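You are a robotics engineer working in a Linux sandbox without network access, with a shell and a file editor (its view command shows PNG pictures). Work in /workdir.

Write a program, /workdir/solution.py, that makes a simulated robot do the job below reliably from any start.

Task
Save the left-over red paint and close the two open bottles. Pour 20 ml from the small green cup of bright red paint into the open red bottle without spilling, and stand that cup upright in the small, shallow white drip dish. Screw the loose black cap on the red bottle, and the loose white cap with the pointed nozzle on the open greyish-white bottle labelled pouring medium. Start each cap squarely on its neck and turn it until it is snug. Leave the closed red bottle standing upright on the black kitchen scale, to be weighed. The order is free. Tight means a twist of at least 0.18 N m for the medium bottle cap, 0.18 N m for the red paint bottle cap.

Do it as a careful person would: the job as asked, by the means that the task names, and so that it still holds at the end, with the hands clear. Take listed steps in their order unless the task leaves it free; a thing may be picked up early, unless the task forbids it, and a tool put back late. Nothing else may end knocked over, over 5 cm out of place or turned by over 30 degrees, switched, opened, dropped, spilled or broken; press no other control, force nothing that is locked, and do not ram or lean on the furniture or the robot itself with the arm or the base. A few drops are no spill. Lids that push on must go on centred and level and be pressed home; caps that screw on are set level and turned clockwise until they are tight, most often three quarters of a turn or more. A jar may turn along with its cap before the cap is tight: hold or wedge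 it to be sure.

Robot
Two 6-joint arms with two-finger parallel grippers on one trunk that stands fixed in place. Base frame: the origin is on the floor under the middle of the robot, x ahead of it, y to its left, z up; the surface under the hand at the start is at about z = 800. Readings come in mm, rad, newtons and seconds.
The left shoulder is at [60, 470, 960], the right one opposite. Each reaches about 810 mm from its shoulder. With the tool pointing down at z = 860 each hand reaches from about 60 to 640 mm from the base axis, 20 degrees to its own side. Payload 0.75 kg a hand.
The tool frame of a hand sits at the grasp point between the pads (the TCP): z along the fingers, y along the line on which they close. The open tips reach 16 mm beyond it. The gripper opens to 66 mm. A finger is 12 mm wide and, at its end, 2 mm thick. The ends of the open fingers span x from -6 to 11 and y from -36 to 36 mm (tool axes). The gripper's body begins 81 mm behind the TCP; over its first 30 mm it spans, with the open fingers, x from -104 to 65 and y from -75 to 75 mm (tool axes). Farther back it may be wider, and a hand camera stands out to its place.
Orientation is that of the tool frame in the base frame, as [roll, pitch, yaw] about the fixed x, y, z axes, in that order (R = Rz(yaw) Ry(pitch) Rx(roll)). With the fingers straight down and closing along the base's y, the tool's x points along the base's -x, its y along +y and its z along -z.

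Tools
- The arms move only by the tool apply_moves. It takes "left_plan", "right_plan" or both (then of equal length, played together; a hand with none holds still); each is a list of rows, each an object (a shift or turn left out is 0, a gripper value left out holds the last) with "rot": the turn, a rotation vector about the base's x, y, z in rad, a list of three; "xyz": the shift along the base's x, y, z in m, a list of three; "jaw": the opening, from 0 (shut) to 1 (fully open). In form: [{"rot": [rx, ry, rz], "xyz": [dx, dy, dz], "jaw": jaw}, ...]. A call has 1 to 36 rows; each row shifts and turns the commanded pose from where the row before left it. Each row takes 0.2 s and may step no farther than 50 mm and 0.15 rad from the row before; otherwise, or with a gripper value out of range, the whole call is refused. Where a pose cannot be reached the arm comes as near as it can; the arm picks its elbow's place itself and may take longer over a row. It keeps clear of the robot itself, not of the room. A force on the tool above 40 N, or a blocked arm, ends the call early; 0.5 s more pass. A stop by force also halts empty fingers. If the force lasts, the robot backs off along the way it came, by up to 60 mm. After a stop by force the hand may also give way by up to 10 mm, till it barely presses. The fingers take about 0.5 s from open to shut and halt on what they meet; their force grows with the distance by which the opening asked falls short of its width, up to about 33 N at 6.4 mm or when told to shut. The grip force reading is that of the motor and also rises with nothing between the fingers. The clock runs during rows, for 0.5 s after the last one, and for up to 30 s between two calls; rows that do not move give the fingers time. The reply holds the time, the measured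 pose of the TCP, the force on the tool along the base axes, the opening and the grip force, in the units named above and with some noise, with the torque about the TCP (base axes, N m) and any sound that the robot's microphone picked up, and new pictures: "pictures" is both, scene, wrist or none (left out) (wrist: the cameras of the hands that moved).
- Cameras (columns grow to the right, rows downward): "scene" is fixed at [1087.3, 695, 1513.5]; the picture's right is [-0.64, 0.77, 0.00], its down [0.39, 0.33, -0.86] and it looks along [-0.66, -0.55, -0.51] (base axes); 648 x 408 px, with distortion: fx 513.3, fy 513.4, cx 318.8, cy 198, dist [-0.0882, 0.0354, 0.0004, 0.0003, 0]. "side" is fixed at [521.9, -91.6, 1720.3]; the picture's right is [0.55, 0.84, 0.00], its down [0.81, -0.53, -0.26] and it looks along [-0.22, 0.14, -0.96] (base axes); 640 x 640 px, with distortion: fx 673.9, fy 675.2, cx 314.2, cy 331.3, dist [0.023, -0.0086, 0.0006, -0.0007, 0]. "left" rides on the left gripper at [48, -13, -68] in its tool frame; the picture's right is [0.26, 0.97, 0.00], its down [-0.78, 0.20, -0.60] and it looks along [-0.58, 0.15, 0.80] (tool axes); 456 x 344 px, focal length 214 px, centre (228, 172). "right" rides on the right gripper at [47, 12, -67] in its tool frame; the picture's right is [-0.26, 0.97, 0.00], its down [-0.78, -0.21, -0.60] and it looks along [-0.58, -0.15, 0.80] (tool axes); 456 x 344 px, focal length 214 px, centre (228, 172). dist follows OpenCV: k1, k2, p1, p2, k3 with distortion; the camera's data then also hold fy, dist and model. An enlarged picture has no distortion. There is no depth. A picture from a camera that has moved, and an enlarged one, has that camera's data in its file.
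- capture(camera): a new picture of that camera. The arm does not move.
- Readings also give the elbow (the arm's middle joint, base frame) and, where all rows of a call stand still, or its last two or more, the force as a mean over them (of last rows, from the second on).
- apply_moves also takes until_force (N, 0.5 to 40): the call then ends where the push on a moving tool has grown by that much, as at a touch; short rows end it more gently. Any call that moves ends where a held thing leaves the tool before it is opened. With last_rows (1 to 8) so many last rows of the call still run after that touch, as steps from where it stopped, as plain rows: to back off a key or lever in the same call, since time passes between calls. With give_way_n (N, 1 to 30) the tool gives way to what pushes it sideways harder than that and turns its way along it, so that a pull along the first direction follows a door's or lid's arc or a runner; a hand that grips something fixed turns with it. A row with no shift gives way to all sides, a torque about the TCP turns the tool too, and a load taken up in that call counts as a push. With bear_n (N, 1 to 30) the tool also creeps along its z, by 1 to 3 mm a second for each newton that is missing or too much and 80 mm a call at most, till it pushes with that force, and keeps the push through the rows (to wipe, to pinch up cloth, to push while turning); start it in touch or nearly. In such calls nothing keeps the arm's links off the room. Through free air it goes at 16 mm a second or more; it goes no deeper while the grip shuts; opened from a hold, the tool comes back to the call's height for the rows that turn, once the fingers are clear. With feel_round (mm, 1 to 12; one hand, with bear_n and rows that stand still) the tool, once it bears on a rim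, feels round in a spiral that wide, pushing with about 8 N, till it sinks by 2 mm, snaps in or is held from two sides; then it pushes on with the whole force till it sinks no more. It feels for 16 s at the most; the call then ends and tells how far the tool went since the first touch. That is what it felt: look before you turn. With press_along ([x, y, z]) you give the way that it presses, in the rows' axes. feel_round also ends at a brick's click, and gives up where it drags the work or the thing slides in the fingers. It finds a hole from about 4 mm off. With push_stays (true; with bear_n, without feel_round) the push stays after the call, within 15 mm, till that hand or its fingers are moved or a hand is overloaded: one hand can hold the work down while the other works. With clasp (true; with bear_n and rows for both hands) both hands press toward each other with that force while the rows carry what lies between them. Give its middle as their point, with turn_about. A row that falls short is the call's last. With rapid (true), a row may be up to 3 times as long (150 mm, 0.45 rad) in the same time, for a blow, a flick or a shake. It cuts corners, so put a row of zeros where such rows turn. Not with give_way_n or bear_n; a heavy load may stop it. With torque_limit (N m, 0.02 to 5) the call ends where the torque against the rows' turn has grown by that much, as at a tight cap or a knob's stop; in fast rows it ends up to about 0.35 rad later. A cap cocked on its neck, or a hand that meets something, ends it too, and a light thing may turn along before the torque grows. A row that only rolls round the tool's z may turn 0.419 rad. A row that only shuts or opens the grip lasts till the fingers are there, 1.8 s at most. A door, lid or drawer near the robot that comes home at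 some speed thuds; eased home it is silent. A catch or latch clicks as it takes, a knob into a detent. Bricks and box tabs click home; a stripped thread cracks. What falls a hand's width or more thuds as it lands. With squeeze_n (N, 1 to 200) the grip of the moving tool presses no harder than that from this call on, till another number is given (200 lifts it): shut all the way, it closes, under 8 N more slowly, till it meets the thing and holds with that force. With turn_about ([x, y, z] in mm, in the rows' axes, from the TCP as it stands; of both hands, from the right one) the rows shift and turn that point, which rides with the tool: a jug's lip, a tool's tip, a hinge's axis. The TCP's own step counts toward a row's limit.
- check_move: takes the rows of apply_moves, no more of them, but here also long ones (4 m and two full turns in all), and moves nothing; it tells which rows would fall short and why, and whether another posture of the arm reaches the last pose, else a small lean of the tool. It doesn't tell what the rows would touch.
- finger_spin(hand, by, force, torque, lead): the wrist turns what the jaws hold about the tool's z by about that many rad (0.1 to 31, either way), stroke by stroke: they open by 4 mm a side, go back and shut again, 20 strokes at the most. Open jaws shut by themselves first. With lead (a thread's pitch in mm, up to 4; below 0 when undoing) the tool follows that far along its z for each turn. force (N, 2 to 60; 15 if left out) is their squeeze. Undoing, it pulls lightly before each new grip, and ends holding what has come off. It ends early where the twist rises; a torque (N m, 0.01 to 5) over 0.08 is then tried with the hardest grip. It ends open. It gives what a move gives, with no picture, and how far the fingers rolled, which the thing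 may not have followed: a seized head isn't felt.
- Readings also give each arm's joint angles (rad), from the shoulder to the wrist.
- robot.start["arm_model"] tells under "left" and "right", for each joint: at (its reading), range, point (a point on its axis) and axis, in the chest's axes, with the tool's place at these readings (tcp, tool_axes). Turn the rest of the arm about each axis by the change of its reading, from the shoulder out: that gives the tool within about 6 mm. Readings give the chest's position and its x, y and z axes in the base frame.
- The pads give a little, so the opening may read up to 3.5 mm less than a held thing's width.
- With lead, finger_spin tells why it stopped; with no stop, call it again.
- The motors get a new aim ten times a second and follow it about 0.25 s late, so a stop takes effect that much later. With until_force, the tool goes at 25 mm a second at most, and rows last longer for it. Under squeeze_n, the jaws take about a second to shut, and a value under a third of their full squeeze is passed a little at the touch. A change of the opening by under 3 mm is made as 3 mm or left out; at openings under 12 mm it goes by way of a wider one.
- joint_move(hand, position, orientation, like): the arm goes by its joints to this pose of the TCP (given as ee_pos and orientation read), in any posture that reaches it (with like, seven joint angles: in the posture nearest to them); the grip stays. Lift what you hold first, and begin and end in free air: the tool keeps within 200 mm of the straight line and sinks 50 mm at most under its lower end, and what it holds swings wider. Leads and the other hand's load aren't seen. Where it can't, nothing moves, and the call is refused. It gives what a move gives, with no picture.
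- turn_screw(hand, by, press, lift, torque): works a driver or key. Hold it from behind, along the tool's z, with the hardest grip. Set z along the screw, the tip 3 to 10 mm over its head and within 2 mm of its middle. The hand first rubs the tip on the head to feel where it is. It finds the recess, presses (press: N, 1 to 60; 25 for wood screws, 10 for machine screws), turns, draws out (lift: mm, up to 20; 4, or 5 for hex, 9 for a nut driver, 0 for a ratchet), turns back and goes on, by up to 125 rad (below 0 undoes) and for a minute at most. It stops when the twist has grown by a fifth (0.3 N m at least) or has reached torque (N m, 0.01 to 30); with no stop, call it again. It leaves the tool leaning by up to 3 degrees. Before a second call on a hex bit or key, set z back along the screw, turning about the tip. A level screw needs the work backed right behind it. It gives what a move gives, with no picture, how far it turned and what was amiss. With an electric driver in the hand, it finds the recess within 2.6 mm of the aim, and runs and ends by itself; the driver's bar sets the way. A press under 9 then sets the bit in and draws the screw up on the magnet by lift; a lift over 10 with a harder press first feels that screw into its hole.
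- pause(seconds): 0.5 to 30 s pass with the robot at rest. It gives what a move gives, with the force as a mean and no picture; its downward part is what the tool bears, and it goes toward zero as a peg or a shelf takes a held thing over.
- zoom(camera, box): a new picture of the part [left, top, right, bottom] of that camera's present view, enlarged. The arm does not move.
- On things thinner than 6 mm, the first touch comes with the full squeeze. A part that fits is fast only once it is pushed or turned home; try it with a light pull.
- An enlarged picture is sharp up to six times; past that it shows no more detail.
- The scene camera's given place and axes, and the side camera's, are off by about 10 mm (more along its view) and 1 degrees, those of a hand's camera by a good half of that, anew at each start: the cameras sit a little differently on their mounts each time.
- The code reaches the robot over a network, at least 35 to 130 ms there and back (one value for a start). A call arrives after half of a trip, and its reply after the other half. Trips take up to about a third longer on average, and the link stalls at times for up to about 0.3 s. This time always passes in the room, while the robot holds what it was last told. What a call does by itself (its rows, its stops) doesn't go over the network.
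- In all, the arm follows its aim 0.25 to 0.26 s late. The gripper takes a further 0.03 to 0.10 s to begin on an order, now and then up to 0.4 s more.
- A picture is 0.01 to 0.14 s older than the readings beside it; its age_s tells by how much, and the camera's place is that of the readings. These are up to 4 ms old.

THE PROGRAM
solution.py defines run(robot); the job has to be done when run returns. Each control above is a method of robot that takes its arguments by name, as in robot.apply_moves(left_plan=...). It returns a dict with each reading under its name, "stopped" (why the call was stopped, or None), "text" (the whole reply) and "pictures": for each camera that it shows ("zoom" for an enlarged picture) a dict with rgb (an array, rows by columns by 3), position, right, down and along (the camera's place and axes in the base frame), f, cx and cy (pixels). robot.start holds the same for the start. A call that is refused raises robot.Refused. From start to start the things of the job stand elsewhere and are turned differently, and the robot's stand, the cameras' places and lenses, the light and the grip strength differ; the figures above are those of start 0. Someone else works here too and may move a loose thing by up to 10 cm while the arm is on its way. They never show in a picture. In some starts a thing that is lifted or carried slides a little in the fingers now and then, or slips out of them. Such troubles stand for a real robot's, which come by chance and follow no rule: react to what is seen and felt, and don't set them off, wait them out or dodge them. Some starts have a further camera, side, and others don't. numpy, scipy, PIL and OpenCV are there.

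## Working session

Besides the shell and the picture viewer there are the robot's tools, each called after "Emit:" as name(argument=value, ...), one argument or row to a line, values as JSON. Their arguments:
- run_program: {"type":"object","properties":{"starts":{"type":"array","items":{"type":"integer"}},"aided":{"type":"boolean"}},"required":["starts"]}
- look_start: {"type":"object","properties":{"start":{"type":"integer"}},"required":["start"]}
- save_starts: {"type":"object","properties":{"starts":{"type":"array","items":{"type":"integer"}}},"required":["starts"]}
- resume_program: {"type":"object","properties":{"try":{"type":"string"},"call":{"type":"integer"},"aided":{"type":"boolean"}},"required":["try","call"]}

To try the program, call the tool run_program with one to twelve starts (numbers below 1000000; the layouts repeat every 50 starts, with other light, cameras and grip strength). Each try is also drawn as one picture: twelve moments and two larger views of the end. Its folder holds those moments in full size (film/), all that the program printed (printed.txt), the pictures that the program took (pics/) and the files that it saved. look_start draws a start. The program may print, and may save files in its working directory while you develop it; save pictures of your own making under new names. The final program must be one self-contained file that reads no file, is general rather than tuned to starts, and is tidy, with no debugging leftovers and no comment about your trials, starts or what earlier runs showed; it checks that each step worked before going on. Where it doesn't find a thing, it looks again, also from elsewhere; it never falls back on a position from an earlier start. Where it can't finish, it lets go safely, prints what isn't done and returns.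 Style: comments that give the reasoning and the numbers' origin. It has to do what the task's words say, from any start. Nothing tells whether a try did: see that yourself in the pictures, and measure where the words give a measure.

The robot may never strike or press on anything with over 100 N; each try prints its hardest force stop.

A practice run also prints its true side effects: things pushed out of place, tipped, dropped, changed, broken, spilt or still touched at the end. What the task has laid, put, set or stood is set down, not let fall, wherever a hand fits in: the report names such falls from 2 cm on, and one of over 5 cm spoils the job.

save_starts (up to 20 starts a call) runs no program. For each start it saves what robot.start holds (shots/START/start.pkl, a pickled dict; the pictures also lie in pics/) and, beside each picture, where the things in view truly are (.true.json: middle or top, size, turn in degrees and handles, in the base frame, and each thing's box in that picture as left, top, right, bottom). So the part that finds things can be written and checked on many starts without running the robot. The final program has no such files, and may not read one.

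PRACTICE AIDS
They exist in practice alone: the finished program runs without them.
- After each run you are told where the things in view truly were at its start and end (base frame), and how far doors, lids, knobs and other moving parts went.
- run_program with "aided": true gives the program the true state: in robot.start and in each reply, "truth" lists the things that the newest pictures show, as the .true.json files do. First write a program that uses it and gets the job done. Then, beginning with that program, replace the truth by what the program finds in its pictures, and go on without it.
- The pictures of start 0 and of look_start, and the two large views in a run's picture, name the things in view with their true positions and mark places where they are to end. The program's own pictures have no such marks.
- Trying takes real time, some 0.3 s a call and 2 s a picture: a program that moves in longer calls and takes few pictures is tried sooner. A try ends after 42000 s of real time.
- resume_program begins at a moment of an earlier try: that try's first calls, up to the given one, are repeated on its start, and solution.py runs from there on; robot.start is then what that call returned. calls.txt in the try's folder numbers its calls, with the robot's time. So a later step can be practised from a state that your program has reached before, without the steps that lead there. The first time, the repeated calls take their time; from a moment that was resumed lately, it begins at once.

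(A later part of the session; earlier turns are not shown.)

```bash
cd /workdir; cat dev/nt.sh; grep -n "=====\|TROUBLE\|STOPPED" runs/036_start70/notes.txt | cut -c1-200; tail -50 runs/036_start70/notes.txt | cut -c1-220
```

```text
#!/bin/bash
# nt.sh RUN from to : notes, weighings folded
sed -n "/===== $2/,/===== $3/p" /workdir/runs/$1/notes.txt | awk '{if ($3=="weigh:") printf "%s%s ",$4,($5=="right"||$5=="left")?"":substr($5,1,2); else print}' | cut -c1-${4:-190}
1:   0.0 #0 ===== 0 find the things
9:  58.0 #29 ===== 1 pour 20 ml into the red bottle
91: 266.4 #160 ===== 2 stand the cup in the dish
105: 300.9 #189 ===== 3 close the red bottle
120: 345.2 #220 STOPPED the left arm was stopped in row 3 (left hand): the force on the tool passed its limit at 40 N (the readings are from after the stop); the commanded pose is now the measured one
121: 345.2 #220 put:left TROUBLE the left arm was stopped in row 3 (left hand): the force on the tool passed its limit at 40 N (the readings are from after the stop); the commanded pose is now the mea
129: 367.8 #242 put:left TROUBLE something holds the left hand back
137: 391.6 #265 put:left TROUBLE something holds the left hand back
145: 414.0 #287 put:left TROUBLE something holds the left hand back
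153: 437.4 #309 put:left TROUBLE something holds the left hand back
161: 459.9 #331 put:left TROUBLE something holds the left hand back
 324.7 #203 jaws: left (0, 20) -> 51.7 F 19.1 
 326.7 #204   settle left [397. 347. 952.] [-0.2  0.5  0.4] -> [-0.2  0.5  0.4] 0.2deg n 0 F [ 1.  0. -5.]
 326.7 #204 take:red bottle  
 333.3 #206   settle left [274.  28. 952.] [0.9 0.3 4.2] -> [0.6 0.3 1.1] 0.7deg n 1 F [-8. 21. -1.]
 334.3 #207   settle left [274.  28. 934.] [ 0.6  0.1 -0.7] -> [ 0.6  0.1 -0.7] 0.5deg n 0 F [  4. -11.  11.]
 334.3 #207 carry:left  
 334.3 #210 refresh:left False 
 334.3 #213 measure_held:red bottle,left at [273.2  31.2 821.1] moved [-0.1  1.9  0.5] [-0.   0.3  0. ] deg tilt 0.2 like 0.29 true-mine [  0.7   2.1 -20.8] tilt 1 
 345.2 #220 STOPPED the left arm was stopped in row 3 (left hand): the force on the tool passed its limit at 40 N (the readings are from after the stop); the commanded pose is now the measured one [274.52  25.49 935.27]
 345.2 #220 put:left TROUBLE the left arm was stopped in row 3 (left hand): the force on the tool passed its limit at 40 N (the readings are from after the stop); the commanded pose is now the measured one
 346.4 #221   settle left [273.  26. 935.] [-1.3  1.4 -0.4] -> [-1.3  1.4 -0.4] 0.4deg n 0 F [-8. 20.  3.]
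 347.4 #222   settle left [273.  26. 934.] [-0.6  1.4 -1.6] -> [-0.6  1.4 -1.6] 0.3deg n 0 F [  6. -14.  19.]
 347.4 #222 carry:left  
 347.4 #225 refresh:left False 
 347.4 #228 measure_held:red bottle,left at [273.3  30.3 821.9] moved [-0.8  3.3  0.1] [ 1.7 -0.   0. ] deg tilt 1.5 like 0.22 true-mine [  0.9   2.7 -21.5] tilt 2 
 358.4 #235   settle left [273.  29. 813.] [ 3.7  0.1 -8.3] -> [ 0.9  3.5 -8.5] 1.1deg n 6 F [-12.  15.  12.]
 367.8 #242   settle left [273.  29. 805.] [ -7.    3.5 -16.1] -> [ -3.9   1.7 -16.5] 1.7deg n 6 F [ 3. 13. 20.]
 367.8 #242 put:left TROUBLE something holds the left hand back
 370.2 #244   settle left [274.  26. 935.] [8.5 2.9 0.1] -> [-0.5 -0.7  0.5] 0.4deg n 1 F [-9. 13.  6.]
 371.2 #245   settle left [274.  26. 934.] [ 0.3  0.1 -1.4] -> [ 0.3  0.1 -1.4] 0.6deg n 0 F [ 11. -21.   6.]
 371.2 #245 carry:left  
 371.2 #248 refresh:left False 
 371.2 #251 measure_held:red bottle,left at [275.9  28.4 821.8] moved [ 2.  -0.1  0.6] [ 0.3 -1.1 -0. ] deg tilt 1.6 like 0.32 true-mine [  1.2   2.  -21.4] tilt 0 
 382.3 #258   settle left [273.  29. 813.] [-2.7  2.6 -9.2] -> [-0.8  1.8 -8.8] 0.9deg n 6 F [-7. 18. 10.]
 391.6 #265   settle left [273.  29. 805.] [ -2.1   3.6 -16.9] -> [ -1.7   3.7 -16.8] 1.8deg n 6 F [-1.  4. 29.]
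 391.6 #265 put:left TROUBLE something holds the left hand back
 392.8 #266   settle left [274.  27. 935.] [-0.1  0.5 -0.1] -> [-0.1  0.5 -0.1] 0.5deg n 0 F [-8. 15.  3.]
 393.8 #267   settle left [274.  27. 933.] [ 0.7  0.2 -2. ] -> [ 0.7  0.2 -2. ] 0.3deg n 0 F [ 10. -19.  20.]
 393.8 #267 carry:left  
 393.8 #270 refresh:left False 
 393.8 #273 measure_held:red bottle,left at [272.8  28.5 820.8] moved [ 0.5  0.7 -1. ] [ 0.5 -0.1 -0. ] deg tilt 0.3 like 0.28 true-mine [  1.2   1.8 -20.5] tilt 0 
 404.8 #280   settle left [273.  29. 813.] [-1.9  2.9 -7.6] -> [-1.2  2.3 -7.9] 0.9deg n 6 F [ 3. -5. 22.]
 414.0 #287   settle left [273.  29. 805.] [ -2.2   4.  -15.9] -> [ -2.1   4.3 -15.8] 2.0deg n 6 F [  6. -11.  31.]
 414.0 #287 put:left TROUBLE something holds the left hand back
 415.2 #288   settle left [274.  27. 935.] [ 1.4 -0.9 -0.5] -> [ 1.4 -0.9 -0.5] 0.6deg n 0 F [-5. 15.  5.]
 416.2 #289   settle left [274.  27. 934.] [ 0.8  0.1 -1. ] -> [ 0.8  0.1 -1. ] 0.2deg n 0 F [-6. 16.  5.]
 416.2 #289 carry:left  
 416.2 #292 refresh:left False 
 416.2 #295 measure_held:red bottle,left at [273.4  28.3 820.8] moved [ 1.4 -0.2 -0.2] [ 0.  -1.1  0. ] deg tilt 0.9 like 0.27 true-mine [  1.8   1.7 -20.5] tilt 1 
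 427.3 #302   settle left [273.  29. 813.] [-1.7  1.8 -8. ] -> [-1.6  2.4 -8. ] 1.1deg n 6 F [  7. -13.  26.]
 437.4 #309   settle left [273.  29. 805.] [ -1.8   4.5 -16.3] -> [ -2.1   4.4 -16. ] 1.9deg n 6 F [ 5. -9. 32.]
 437.4 #309 put:left TROUBLE something holds the left hand back
 438.6 #310   settle left [275.  27. 935.] [ 1.2 -0.1 -0.6] -> [ 1.2 -0.1 -0.6] 0.5deg n 0 F [-6. 14.  6.]
 439.6 #311   settle left [275.  27. 934.] [ 0.5  0.6 -1.1] -> [ 0.5  0.6 -1.1] 0.4deg n 0 F [-6. 13.  5.]
 439.6 #311 carry:left  
 439.6 #314 refresh:left False 
 439.6 #317 measure_held:red bottle,left at [272.7  27.8 820.7] moved [ 0.1 -0.  -0.6] [ 0.4  0.4 -0. ] deg tilt 0.5 like 0.28 true-mine [  1.7   1.4 -20.4] tilt 0 
 450.6 #324   settle left [273.  29. 813.] [-0.5  1.7 -7.9] -> [-1.   2.  -7.7] 0.9deg n 6 F [-6. 12.  9.]
 459.9 #331   settle left [273.  29. 805.] [ -2.    3.5 -15.4] -> [ -2.1   3.8 -15.5] 1.8deg n 6 F [ 2. -6. 28.]
 459.9 #331 put:left TROUBLE something holds the left hand back
```

View /workdir/runs/036_start70/film.png

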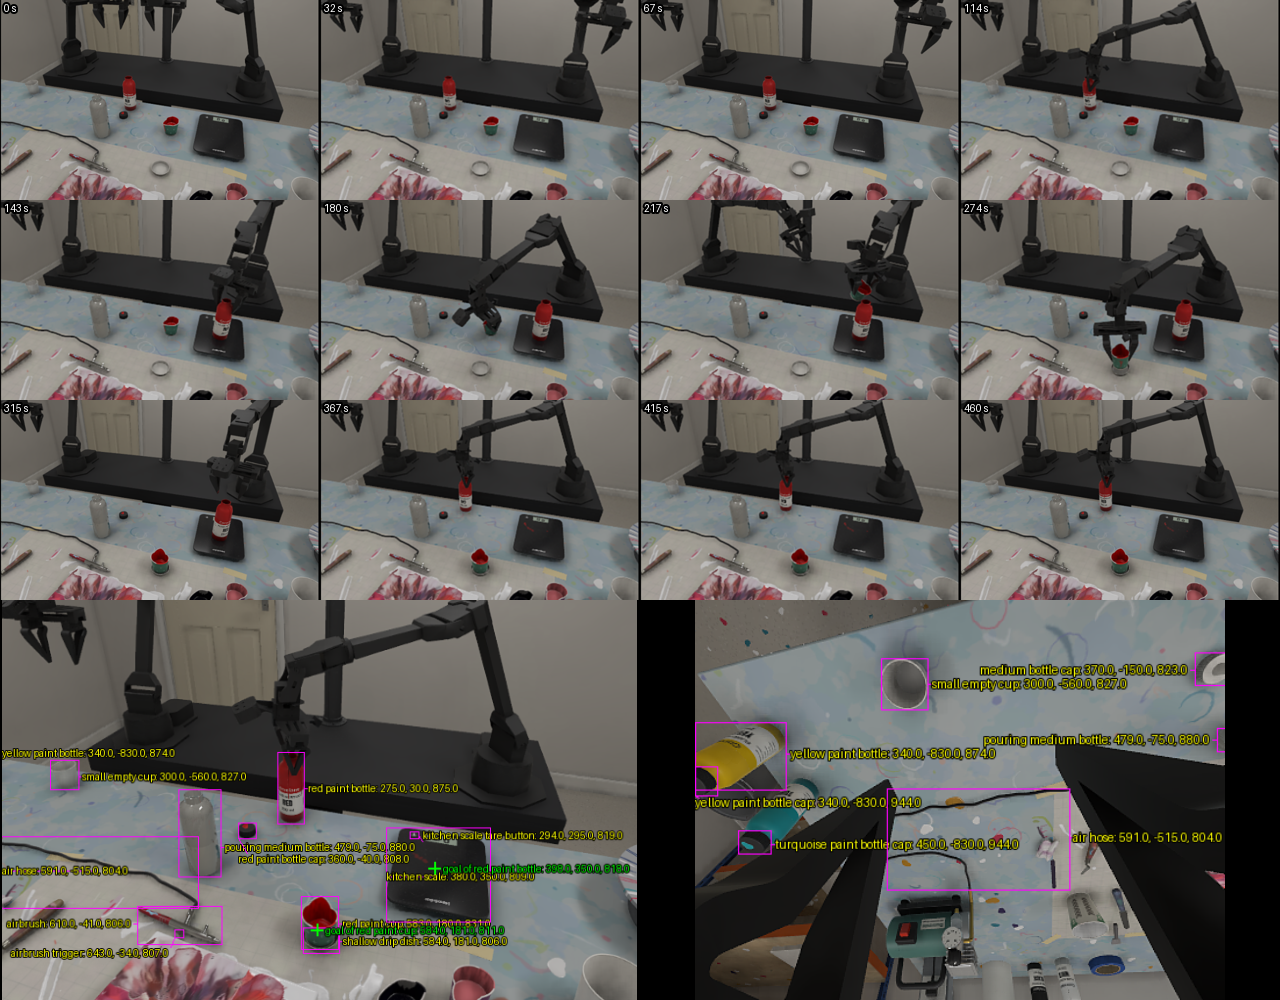

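```bash
cd /workdir; sed -n 60,120p runs/036_start70/notes.txt | cut -c1-200; sed -n 200,212p runs/036_start70/calls.txt | cut -c1-300; ls runs/036_start70 runs/036_start70/film
```

```text
 218.0 #119 weigh: 149 right 
 220.1 #120 tip:left 30.0 -> 36.0 
 220.1 #120   settle left [399. 349. 995.] [ 1.1 -0.1 -0.5] -> [ 1.1 -0.1 -0.5] 0.2deg n 0 F [-16.   3.  -7.]
 220.1 #121 weigh: 149 right 
 221.5 #123 weigh: 149 right 
 222.8 #125 weigh: 149 right 
 225.2 #126 tip:left 36.0 -> 42.0 
 225.2 #126   settle left [402. 352. 994.] [-1.1 -0.1  0.5] -> [-1.1 -0.1  0.5] 0.0deg n 0 F [-16.   3.  -6.]
 225.2 #127 weigh: 149 right 
 226.5 #129 weigh: 149 right 
 227.8 #131 weigh: 149 right 
 229.9 #132 tip:left 42.0 -> 48.0 
 229.9 #132   settle left [402. 352. 989.] [ 0.3 -0.5 -0. ] -> [ 0.3 -0.5 -0. ] 0.2deg n 0 F [-17.   2.  -6.]
 229.9 #133 weigh: 149 right 
 231.3 #135 weigh: 149 right 
 232.6 #137 weigh: 149 right 
 234.7 #138 tip:left 48.0 -> 54.0 
 234.7 #138   settle left [402. 352. 986.] [-0.1  0.3  0.5] -> [-0.1  0.3  0.5] 0.3deg n 0 F [-18.   3.  -5.]
 234.7 #139 weigh: 149 right 
 236.1 #141 weigh: 152 right 
 237.4 #143 weigh: 153 right 
 238.8 #145 weigh: 154 right 
 240.1 #147 weigh: 154 right 
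 241.5 #149 weigh: 154 right 
 244.6 #150 tip:left 54.0 -> 68.0 
 244.6 #150   settle left [402. 352. 978.] [-0.9 -0.3  0.2] -> [-0.9 -0.3  0.2] 0.2deg n 0 F [-19.   2.  -3.]
 244.6 #151 weigh: 169 right 
 246.0 #153 weigh: 175 right 
 248.0 #154 tip:left 68.0 -> 53.0 
 257.4 #156 tip:left 53.0 -> 0.0 
 259.6 #158 weigh: 177 right 
 266.4 #160 ===== 2 stand the cup in the dish
 270.8 #161   settle left [545. 196. 988.] [1.7 0.9 1.8] -> [1.7 0.9 1.8] 0.6deg n 0 F [-23.  16. -10.]
 273.8 #162   settle left [580. 177. 859.] [-0.1 -0.   0.2] -> [-0.1 -0.   0.2] 0.4deg n 0 F [-25.  17.  -1.]
 273.8 #162 carry:left  
 273.8 #165 refresh:left,dish False 
 273.8 #168 measure:dish,left at [582.  179.7 800. ] moved [-0.4  0.   0. ] [0. 0. 0.] deg tilt 0.0 like 0.46 true-mine [2.  1.3 0.5] tilt 0 
 273.8 #171 measure_held:cup,left at [583.8 179.6 826.3] moved [ 2.1 -0.4  2.3] [-0.2 -3.3 -0.7] deg tilt 3.2 like 0.54 true-mine [ 0.7  1.3 -1. ] tilt 4 
 282.7 #176   settle left [582. 180. 817.] [ 1.3 -1.4  0.2] -> [-0.6 -0.5 -1.2] 0.3deg n 4 F [-22.  15.  -0.]
 287.0 #179   settle left [582. 180. 809.] [ 0.4 -0.4  2.7] -> [-0.   0.3 -0.8] 0.1deg n 2 F [-27.  19.  -1.]
 289.0 #183 measure_held:cup,left at [582.6 179.1 804. ] moved [ 0.1  0.4 -0.9] [ 0.3 -0.8 -0.4] deg tilt 1.0 like 0.53 true-mine [-0.2  1.   0.2] tilt 0 
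 291.4 #184 jaws: left (66.0,) -> 66.1 F 0.1 
 300.9 #187 release:left  
 300.9 #187 put:left,dish  
 300.9 #189 measure:cup at [581.5 178.6 804. ] moved [-1.1 -0.4  0. ] [ 0.   0.  -6.6] deg tilt 0.0 like 0.62 true-mine [1.5 1.4 0.2] tilt 0 
 300.9 #189 ===== 3 close the red bottle
 310.2 #190 jaws: left (66.0,) -> 66.1 F 0.0 
 314.2 #192   settle left [ 397.  346. 1003.] [ 1.4 -0.9  2.8] -> [ 1.1 -0.1  1.7] 0.6deg n 1 F [-14.   7.  -6.]
 314.2 #195 refresh:left,red bottle False 
 314.2 #198 measure:red bottle,left at [395.5 346.4 818. ] moved [-0.3 -0.2  0. ] [0. 0. 0.] deg tilt 0.0 like 0.57 true-mine [ 2.5  2.6 -0.7] tilt 0 
 320.1 #201   settle left [396. 346. 988.] [ 0.4  0.7 -1.5] -> [0.4 0.2 1.1] 0.4deg n 2 F [-11.   3.  -5.]
 322.7 #202   settle left [396. 346. 934.] [-0.5 -0.7  0.2] -> [-0.5 -0.7  0.2] 0.3deg n 0 F [3. 0. 6.]
 324.7 #203 jaws: left (0, 20) -> 51.7 F 19.1 
 326.7 #204   settle left [397. 347. 952.] [-0.2  0.5  0.4] -> [-0.2  0.5  0.4] 0.2deg n 0 F [ 1.  0. -5.]
 326.7 #204 take:red bottle  
 333.3 #206   settle left [274.  28. 952.] [0.9 0.3 4.2] -> [0.6 0.3 1.1] 0.7deg n 1 F [-8. 21. -1.]
 334.3 #207   settle left [274.  28. 934.] [ 0.6  0.1 -0.7] -> [ 0.6  0.1 -0.7] 0.5deg n 0 F [  4. -11.  11.]
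 334.3 #207 carry:left  
 334.3 #210 refresh:left False 
 334.3 #213 measure_held:red bottle,left at [273.2  31.2 821.1] moved [-0.1  1.9  0.5] [-0.   0.3  0. ] deg tilt 0.2 like 0.29 true-mine [  0.7   2.1 -20.8] tilt 1 
 345.2 #220 STOPPED the left arm was stopped in row 3 (left hand): the force on the tool passed its limit at 40 N (the readings are from after the stop); the commanded pose is now the measured one [27
200 318.9 s apply_moves
201 320.1 s apply_moves
202 322.7 s apply_moves
203 324.7 s apply_moves
204 326.7 s apply_moves
205 332.1 s apply_moves
206 333.3 s apply_moves
207 334.3 s apply_moves
208 334.4 s capture
209 334.8 s capture
210 334.9 s capture
211 335.3 s zoom
212 335.3 s zoom
runs/036_start70:
calls.txt
film
film.png
log.pkl
moves.pkl
notes.txt
pics
printed.txt
solution.py
state_1.pkl
state_2.pkl
state_3.pkl

runs/036_start70/film:
00_0s.png
01_32s.png
02_67s.png
03_114s.png
04_143s.png
05_180s.png
06_217s.png
07_274s.png
08_315s.png
09_367s.png
10_415s.png
11_460s.png
```

```bash
cd /workdir; cat dev/show.py; python3 dev/show.py 036_start70 198-214 4 320
```

```text
"""show.py RUN calls(a-b,c,...)|tag cols size"""
from off import *
V=load(sys.argv[1]); cols=int(sys.argv[3]); size=int(sys.argv[4])
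def want(v):
    for w in sys.argv[2].split(','):
        if w[0].isdigit():
            a=w.split('-')
            if int(a[0])<=v.call<=int(a[-1]): return True
        elif v.tag.startswith(w): return True
vs=[v for v in V if want(v)][eval('np.s_['+sys.argv[5]+']') if len(sys.argv)>5 else np.s_[:]]
ims=[]
for v in vs:
    im=cv2.resize(np.clip(bgr(v)*1.3,0,255).astype(np.uint8),None,fx=1.5,fy=1.5,interpolation=cv2.INTER_CUBIC)
    for sh,p in v.fits: draw(v,sh,p,1.5,im=im)
    im=cv2.resize(im,(size,int(v.rgb.shape[0]*size/v.rgb.shape[1])),interpolation=cv2.INTER_AREA); h=int(size*.8)
    if im.shape[0]>h: im=cv2.resize(im,(int(size*h/im.shape[0]),h),interpolation=cv2.INTER_AREA)
    ims.append(cv2.copyMakeBorder(im,0,h-im.shape[0],0,size-im.shape[1],cv2.BORDER_CONSTANT))
mont(ims,'/workdir/dev/m1.png',cols,1,[f'#{v.call} {v.tag} {v.name}' for v in vs]); print(len(vs))
7
```

```bash
cd /workdir; python3 dev/show.py 036_start70 159-214 5 320; python3 - <<'EOF'
import cv2,numpy as np
a=[cv2.imread('/workdir/runs/036_start70/film/'+n) for n in ('06_217s.png','07_274s.png','08_315s.png','09_367s.png')]
print(a[0].shape)
a=[cv2.resize(x[150:360,330:560],None,fx=2,fy=2,interpolation=cv2.INTER_CUBIC) for x in a]
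cv2.imwrite('/workdir/dev/m2.png',np.hstack(a))
EOF
```

```text
26
(400, 640, 3)
```

View /workdir/dev/m1.png

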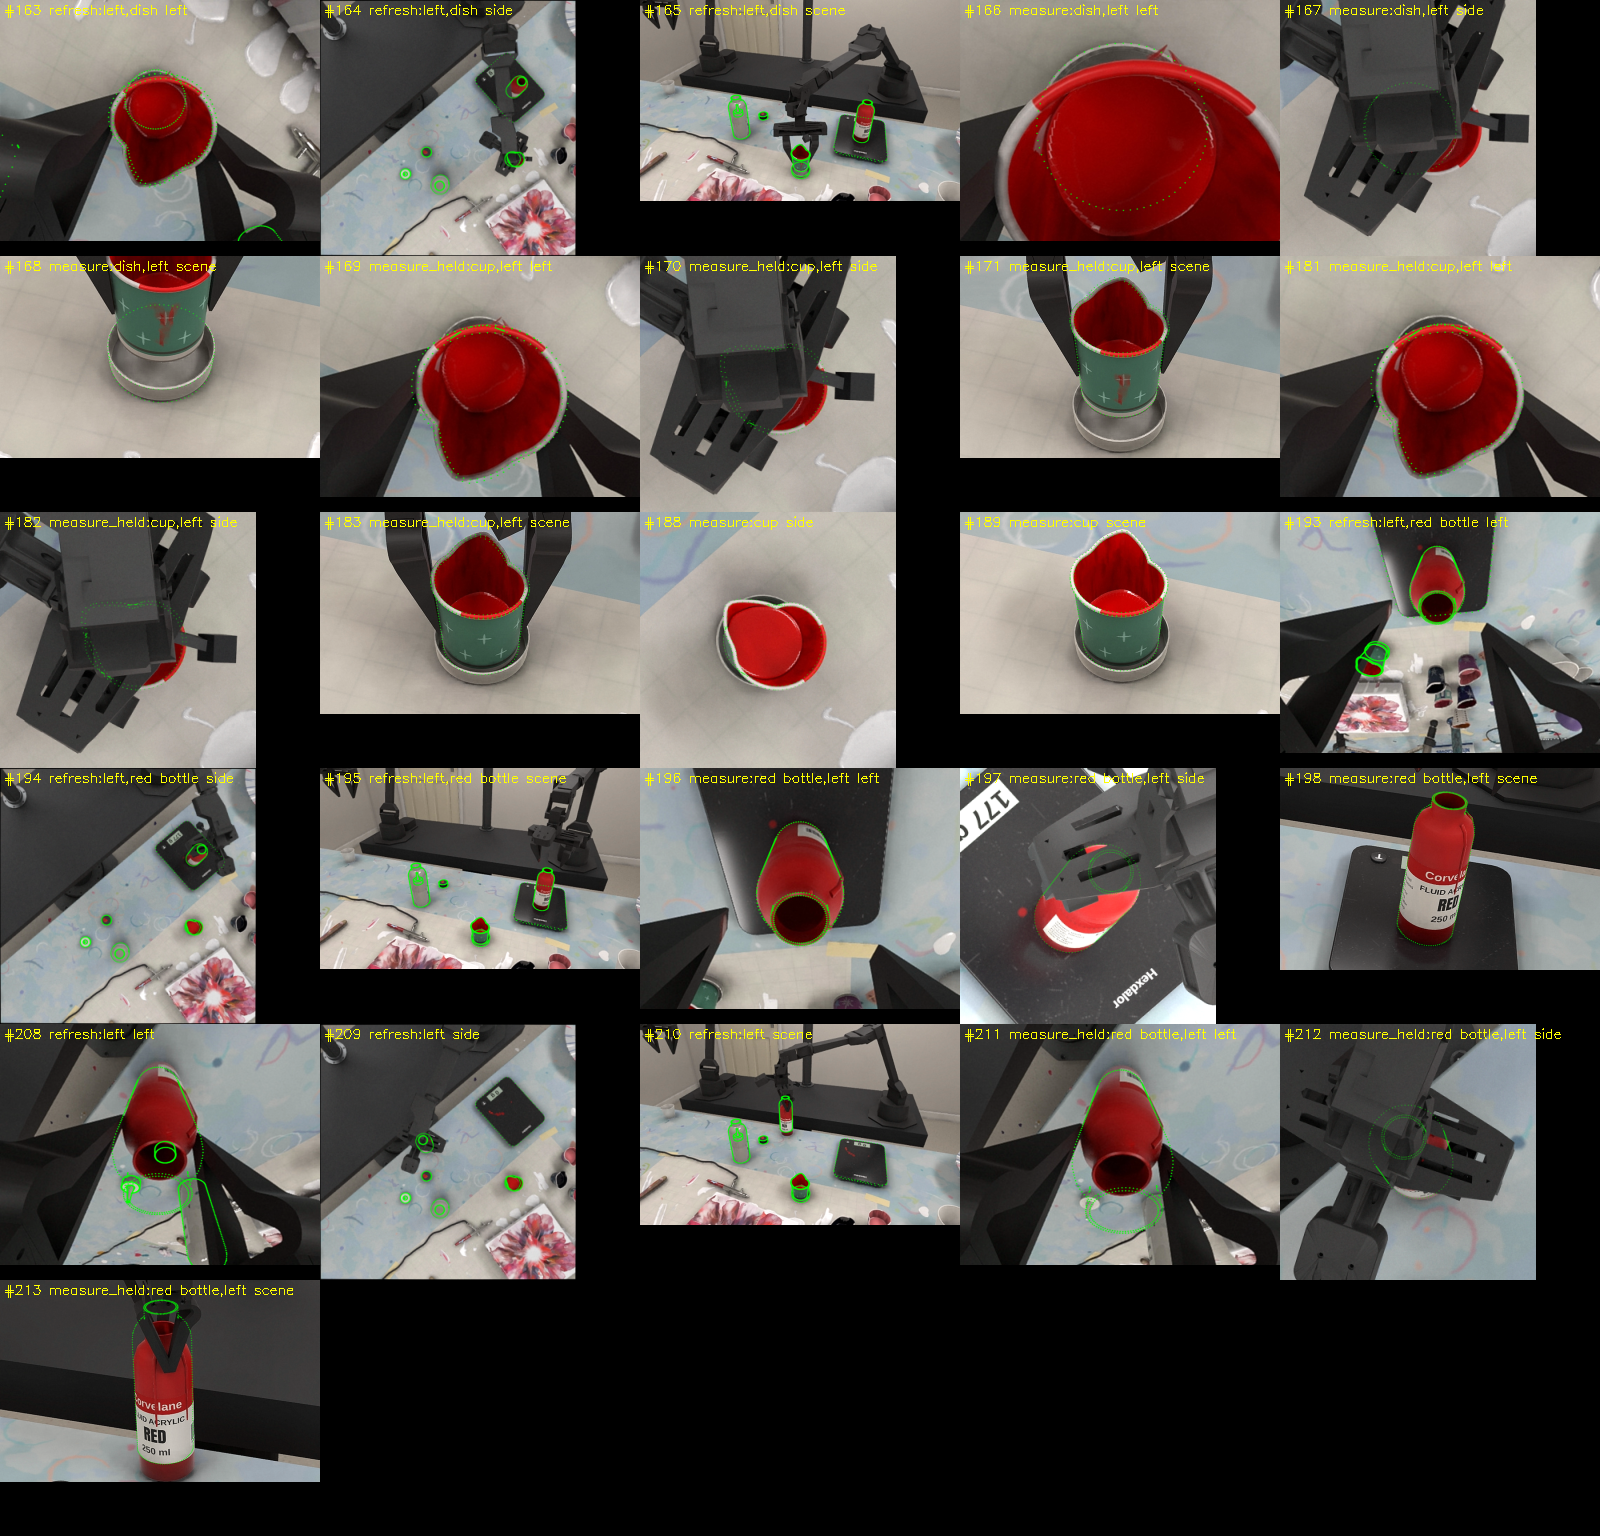

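View /workdir/dev/m2.png

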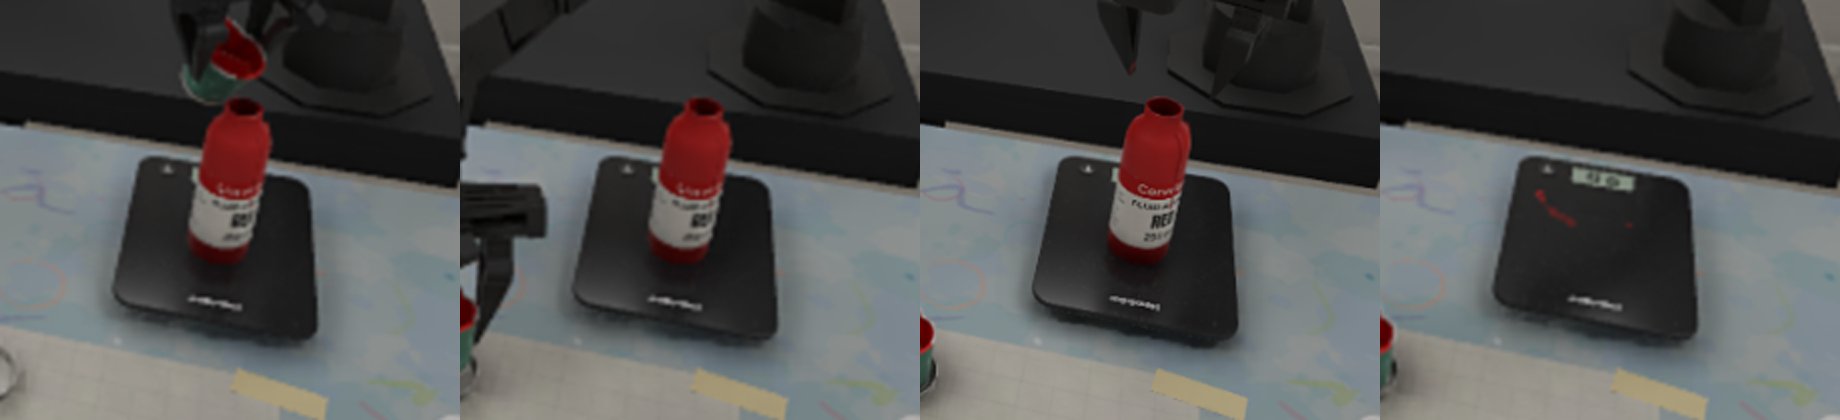

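```bash
cd /workdir; dev/nt.sh 036_start75 2 3 200; echo; dev/nt.sh 036_start66 2 3 200 | head -70
```

```text
 280.9 #169 ===== 2 stand the cup in the dish
 284.1 #170   settle left [ 461.  376. 1014.] [ 0.2 -0.4  0.2] -> [ 0.2 -0.4  0.2] 0.2deg n 0 F [ 3. -1. -8.]
 288.0 #171   settle left [ 468.  152. 1014.] [-0.4 -0.9  0.7] -> [-0.4 -0.9  0.7] 0.8deg n 0 F [-19.  15.  -8.]
 291.4 #172   settle left [499. 128. 856.] [ 0.3 -1.1  0.7] -> [ 0.3 -1.1  0.7] 0.5deg n 0 F [-18.  13.   1.]
 291.4 #172 carry:left  
 291.4 #175 refresh:left,dish False 
 291.4 #178 measure:dish,left at [499.9 129.  800. ] moved [-0.3  0.7  0. ] [0. 0. 0.] deg tilt 0.0 like 0.51 true-mine [-0.9 -4.   0.5] tilt 0 
 291.4 #181 measure_held:cup,left at [497.1 129.2 822.9] moved [-3.7 -2.4  0.8] [-1.6  4.  -2. ] deg tilt 4.3 like 0.47 true-mine [ 1.  -1.8 -0.7] tilt 1 
 296.7 #183   settle left [500. 129. 817.] [-0.7  0.4  2.1] -> [ 0.6  0.3 -1.1] 0.5deg n 1 F [10. -6. -6.]
 298.7 #184   settle left [500. 129. 809.] [-0.5  0.2 -1.5] -> [-0.5  0.2 -1.5] 0.3deg n 0 F [ 4. -4.  7.]
 303.1 #189 measure_held:cup,left at [508.5 128.3 808.1] moved [ 7.  -0.2  5.8] [ 1.2 -7.4 -1.2] deg tilt 7.5 like 0.52 true-mine [-3.1 -1.8  1.4] tilt 7 
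 315.7 #197   settle left [500. 129. 817.] [ 0.7 -1.5  4.9] -> [-1.   1.1  1.1] 0.2deg n 6 F [ 6. -4.  4.]
 318.9 #199   settle left [500. 129. 809.] [-0.6  0.4 -2.5] -> [ 0.2 -0.1 -1.4] 0.4deg n 1 F [ 24. -17.  -3.]
 323.3 #205 measure_held:cup,left at [499.  125.7 807.9] moved [-2.1 -2.6  5.6] [-0.5  6.8  4. ] deg tilt 6.4 like 0.43 true-mine [-2.9  0.8  2.5] tilt 6 
 328.8 #207   settle left [500. 129. 817.] [-0.1  0.1  0.4] -> [-0.1  0.1  0.4] 0.3deg n 0 F [ 17. -12.  -4.]
 330.8 #208   settle left [500. 129. 809.] [-0.3  0.1  0.4] -> [-0.3  0.1  0.4] 0.1deg n 0 F [ 8. -6. 17.]
 336.7 #214 measure_held:cup,left at [501.6 128.3 810.1] moved [0.  1.2 1.7] [ 0.4 -0.7 -2. ] deg tilt 1.4 like 0.26 true-mine [-3.  -0.3  2.1] tilt 2 
 339.7 #215 put:left,dish TROUBLE the cup comes down on something
 342.8 #216   settle left [383.  87. 850.] [ 0.4 -0.2  1.9] -> [ 0.4 -0.2  1.9] 0.8deg n 0 F [ 12. -14.  -5.]
 345.1 #218   settle left [383.  87. 838.] [ 3.6 -3.6 15.9] -> [-0.8 -1.3 -0. ] 0.2deg n 1 F [ 12. -15.  -5.]
 345.1 #218 carry:left  
 345.1 #221 refresh:left False 
 345.1 #224 measure_held:cup,left at [386.9  85.  820. ] moved [-0.3 -0.4  0. ] [-0.7  0.2  0.8] deg tilt 0.7 like 0.52 true-mine [-3.  -0.3  1.2] tilt 2 
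 349.5 #226   settle left [386.  84. 813.] [ 1.2 -0.1  0.6] -> [-0.2  0.4  0.2] 0.2deg n 1 F [-5.  6.  3.]
 353.8 #229   settle left [386.  84. 805.] [-0.4  1.3 -1.2] -> [ 0.2 -0.3  0.6] 0.4deg n 2 F [-12.  14.   0.]
 355.8 #233 measure_held:cup,left at [387.1  84.1 800. ] moved [0.2 0.5 0. ] [-0.1 -0.4 -0.9] deg tilt 0.3 like 0.49 true-mine [-2.9 -0.1  1.2] tilt 2 
 358.0 #234 jaws: left (66.0,) -> 65.4 F 0.1 
 366.1 #237 release:left  
 366.1 #237 put:left  
 366.1 #245 ===== 2 stand the cup in the dish
 370.0 #246 jaws: left (66.0,) -> 66.1 F 0.0 
 374.7 #247   settle left [387.  83. 890.] [ 1.5 -1.3  1.6] -> [ 1.5 -1.3  1.6] 0.3deg n 0 F [-12.  14.   1.]
 374.7 #250 refresh:left,cup False 
 374.7 #253 measure:cup,left at [385.5  87.1 800. ] moved [-1.6  3.   0. ] [ 0.   0.  -4.2] deg tilt 0.0 like 0.59 true-mine [-1.5 -2.1  0.2] tilt 0 
 379.1 #255   settle left [386.  86. 875.] [-2.  -2.   0.7] -> [ 0.4 -0.3  1.2] 0.2deg n 1 F [0. 1. 4.]
 386.1 #260   settle left [386.  86. 833.] [ 0.7  1.  -0.2] -> [-0.   0.8  0. ] 0.1deg n 4 F [-11.  11.   3.]
 388.7 #261 jaws: left (0, 8) -> 47.1 F 7.3 
 390.7 #262   settle left [386.  85. 853.] [-0.1  0.  -0.3] -> [-0.1  0.  -0.3] 0.5deg n 0 F [ 2. -2. -8.]
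 390.7 #262 take:cup  
 391.8 #263   settle left [386.  85. 857.] [-0.1 -0.  -0.3] -> [-0.1 -0.  -0.3] 0.0deg n 0 F [ 1.  0. -9.]
 394.6 #264   settle left [501. 127. 857.] [ 1.1  1.1 -1. ] -> [ 1.1  1.1 -1. ] 0.3deg n 0 F [-21.  14.  -0.]
 394.6 #264 carry:left  
 394.6 #267 refresh:left,dish False 
 394.6 #270 measure:dish,left at [503.4 126.4 800. ] moved [ 3.5 -2.6  0. ] [0. 0. 0.] deg tilt 0.0 like 0.53 true-mine [-1.4 -3.4  0.5] tilt 0 
 394.6 #273 measure_held:cup,left at [500.  127.6 824.3] moved [ 1.  -0.  -0.8] [-0.6  1.2 -0.4] deg tilt 1.4 like 0.50 true-mine [-1.6 -3.  -0. ] tilt 2 
 404.1 #279   settle left [503. 126. 817.] [-1.6  1.7 -0.8] -> [-0.  -0.  -0.2] 0.6deg n 5 F [-18.  13.  -2.]
 407.2 #281   settle left [503. 126. 809.] [ 1.9 -1.6 -0.5] -> [ 0.8 -0.5  0.6] 0.3deg n 1 F [-5.  3.  3.]
 409.2 #285 measure_held:cup,left at [504.6 127.  804.4] moved [0.4 1.3 0.2] [ 1.1 -0.7  0.3] deg tilt 1.3 like 0.53 true-mine [-2.2 -3.6 -0.2] tilt 0 
 411.6 #286 jaws: left (66.0,) -> 66.1 F 0.0 
 419.6 #289 release:left  
 419.6 #289 put:left,dish  
 419.6 #291 measure:cup at [503.8 125.8 804. ] moved [-0.8 -1.2  0. ] [ 0.   0.  -0.8] deg tilt 0.0 like 0.65 true-mine [-1.8 -2.8  0.2] tilt 0 
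 419.6 #291 ===== 3 close the red bottle

 299.4 #185 ===== 2 stand the cup in the dish
 304.2 #187   settle left [524. 297. 989.] [ 1.4 -0.7  5.6] -> [-1.6  1.1  0.4] 0.2deg n 1 F [-17.   4.  -6.]
 307.2 #188   settle left [554. 161. 989.] [-0.7 -2.2 -0.6] -> [-0.7 -2.2 -0.6] 0.3deg n 0 F [-24.  14.  -8.]
 310.2 #189   settle left [588. 139. 858.] [2.1 2.6 0.7] -> [2.1 2.6 0.7] 0.6deg n 0 F [-24.  14.   1.]
 310.2 #189 carry:left  
 310.2 #192 refresh:left,dish False 
 310.2 #195 measure:dish,left at [588.2 137.3 800. ] moved [ 0.  -0.5  0. ] [0. 0. 0.] deg tilt 0.0 like 0.49 true-mine [0.8 3.7 0.5] tilt 0 
 310.2 #198 measure_held:cup,left at [585.7 137.7 823.8] moved [0.1 1.6 0.5] [-0.3  0.2  1.2] deg tilt 0.9 like 0.47 true-mine [-1.1  4.2  0.4] tilt 0 
 314.0 #199   settle left [588. 137. 817.] [-0.5 -0.1 -0.1] -> [-0.5 -0.1 -0.1] 0.4deg n 0 F [ 2. -1.  4.]
 322.0 #205   settle left [588. 137. 809.] [ 0.7 -0.3  1.8] -> [-0.5  0.4  0.3] 0.5deg n 5 F [ 8. -5.  3.]
 326.4 #210 measure_held:cup,left at [589.7 133.5 808.8] moved [ 0.2 -3.9  5. ] [-7.7 -4.8  1.6] deg tilt 9.4 like 0.48 true-mine [ 0.8  4.9 -1.3] tilt 10 
 329.3 #211 put:left,dish TROUBLE the left arm can't reach [590. 137. 845.]
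 333.5 #213   settle left [477.  78. 855.] [-2.8 -0.8 -3. ] -> [-0.7 -0.8 -1.5] 0.3deg n 1 F [ 22. -19.  -3.]
 336.9 #216   settle left [477.  78. 848.] [3.7 1.8 4.2] -> [ 0.5 -0.4 -1.5] 0.6deg n 2 F [-18.  18.  -1.]
 336.9 #216 carry:left  
 336.9 #219 refresh:left False 
 336.9 #222 measure_held:cup,left at [478.3  77.7 820. ] moved [ 3.  -2.2 -1.4] [-0.2 -1.2  2. ] deg tilt 0.9 like 0.42 true-mine [-0.9  5.5  0.2] tilt 2 
 347.4 #229   settle left [476.  79. 813.] [-1.6 -0.7 -2.2] -> [-1.2  1.7  0.9] 0.4deg n 6 F [-0.  1.  3.]
 350.6 #231   settle left [476.  79. 805.] [-1.1  1.2 -1.9] -> [0.7 0.1 0.9] 0.1deg n 1 F [ 5. -4.  6.]
 352.6 #235 measure_held:cup,left at [474.6  78.1 800.5] moved [-0.5  0.4  0.8] [ 0.2  1.1 -0.8] deg tilt 1.2 like 0.39 true-mine [-0.2  4.9 -0.3] tilt 0 
 354.8 #236 jaws: left (66.0,) -> 65.9 F 0.1 
 362.9 #239 release:left  
 362.9 #239 put:left  
 362.9 #247 ===== 2 stand the cup in the dish
 365.8 #248 jaws: left (66.0,) -> 65.9 F 0.1 
 370.3 #249   settle left [465.  95. 891.] [ 1.  -0.1 -2. ] -> [ 1.  -0.1 -2. ] 0.5deg n 0 F [-14.  13.   0.]
 370.3 #252 refresh:left,cup False 
 370.3 #255 measure:cup,left at [474.8  78.7 800. ] moved [0.2 0.6 0. ] [ 0.  0. -7.] deg tilt 0.0 like 0.59 true-mine [0.2 4.3 0.2] tilt 0 
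 376.2 #258   settle left [469.  92. 877.] [ 2.1 -0.8  1.3] -> [-0.7 -0.3  0.8] 0.5deg n 2 F [-17.  13.  -2.]
 381.0 #261   settle left [474.  80. 835.] [ 0.9  0.7 -0.6] -> [-0.1 -0.2 -0.1] 0.4deg n 2 F [-12.   9.   1.]
 383.8 #262 jaws: left (0, 8) -> 47.2 F 5.5 
 385.8 #263   settle left [474.  81. 854.] [-0.5  0.6 -2.7] -> [-0.5  0.6 -2.7] 0.5deg n 0 F [ 1.  0. -9.]
 385.8 #263 take:cup  
 386.8 #264   settle left [474.  80. 858.] [-0.1 -0.   0.2] -> [-0.1 -0.   0.2] 0.1deg n 0 F [ -2.   2. -10.]
 389.8 #265   settle left [586. 139. 858.] [ 0.2 -0.1  2.6] -> [ 0.2 -0.1  2.6] 0.3deg n 0 F [-17.   9.  -0.]
 389.8 #265 carry:left  
 389.8 #268 refresh:left,dish False 
 389.8 #271 measure:dish,left at [588.6 137.  800. ] moved [ 0.3 -0.3  0. ] [0. 0. 0.] deg tilt 0.0 like 0.49 true-mine [0.4 4.  0.5] tilt 0 
 389.8 #274 measure_held:cup,left at [587.6 138.2 822.3] moved [0.  0.6 1.1] [-0.4  0.4 -0.9] deg tilt 0.9 like 0.51 true-mine [-1.   4.7 -0.1] tilt 0 
 396.2 #277   settle left [589. 137. 817.] [ 2.1 -2.   4.3] -> [0.1 0.9 0.7] 0.4deg n 2 F [-1.  0.  3.]
 400.6 #280   settle left [589. 137. 809.] [1.1 0.4 0. ] -> [ 0.1 -0.3  1.3] 0.3deg n 2 F [-14.   9.  -0.]
 402.6 #284 measure_held:cup,left at [591.6 136.5 803.5] moved [ 1.2  0.2 -0.8] [ 0.6 -0.9 -0.6] deg tilt 1.4 like 0.37 true-mine [-2.   4.6  0.7] tilt 0 
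 405.0 #285 jaws: left (66.0,) -> 66.1 F 0.0 
 412.9 #288 release:left  
 412.9 #288 put:left,dish  
 412.9 #290 measure:cup at [589.8 135.9 804. ] moved [-1.8 -0.6  0. ] [0.  0.  0.6] deg tilt 0.0 like 0.63 true-mine [-0.8  5.1  0.2] tilt 0 
 412.9 #290 ===== 3 close the red bottle
```

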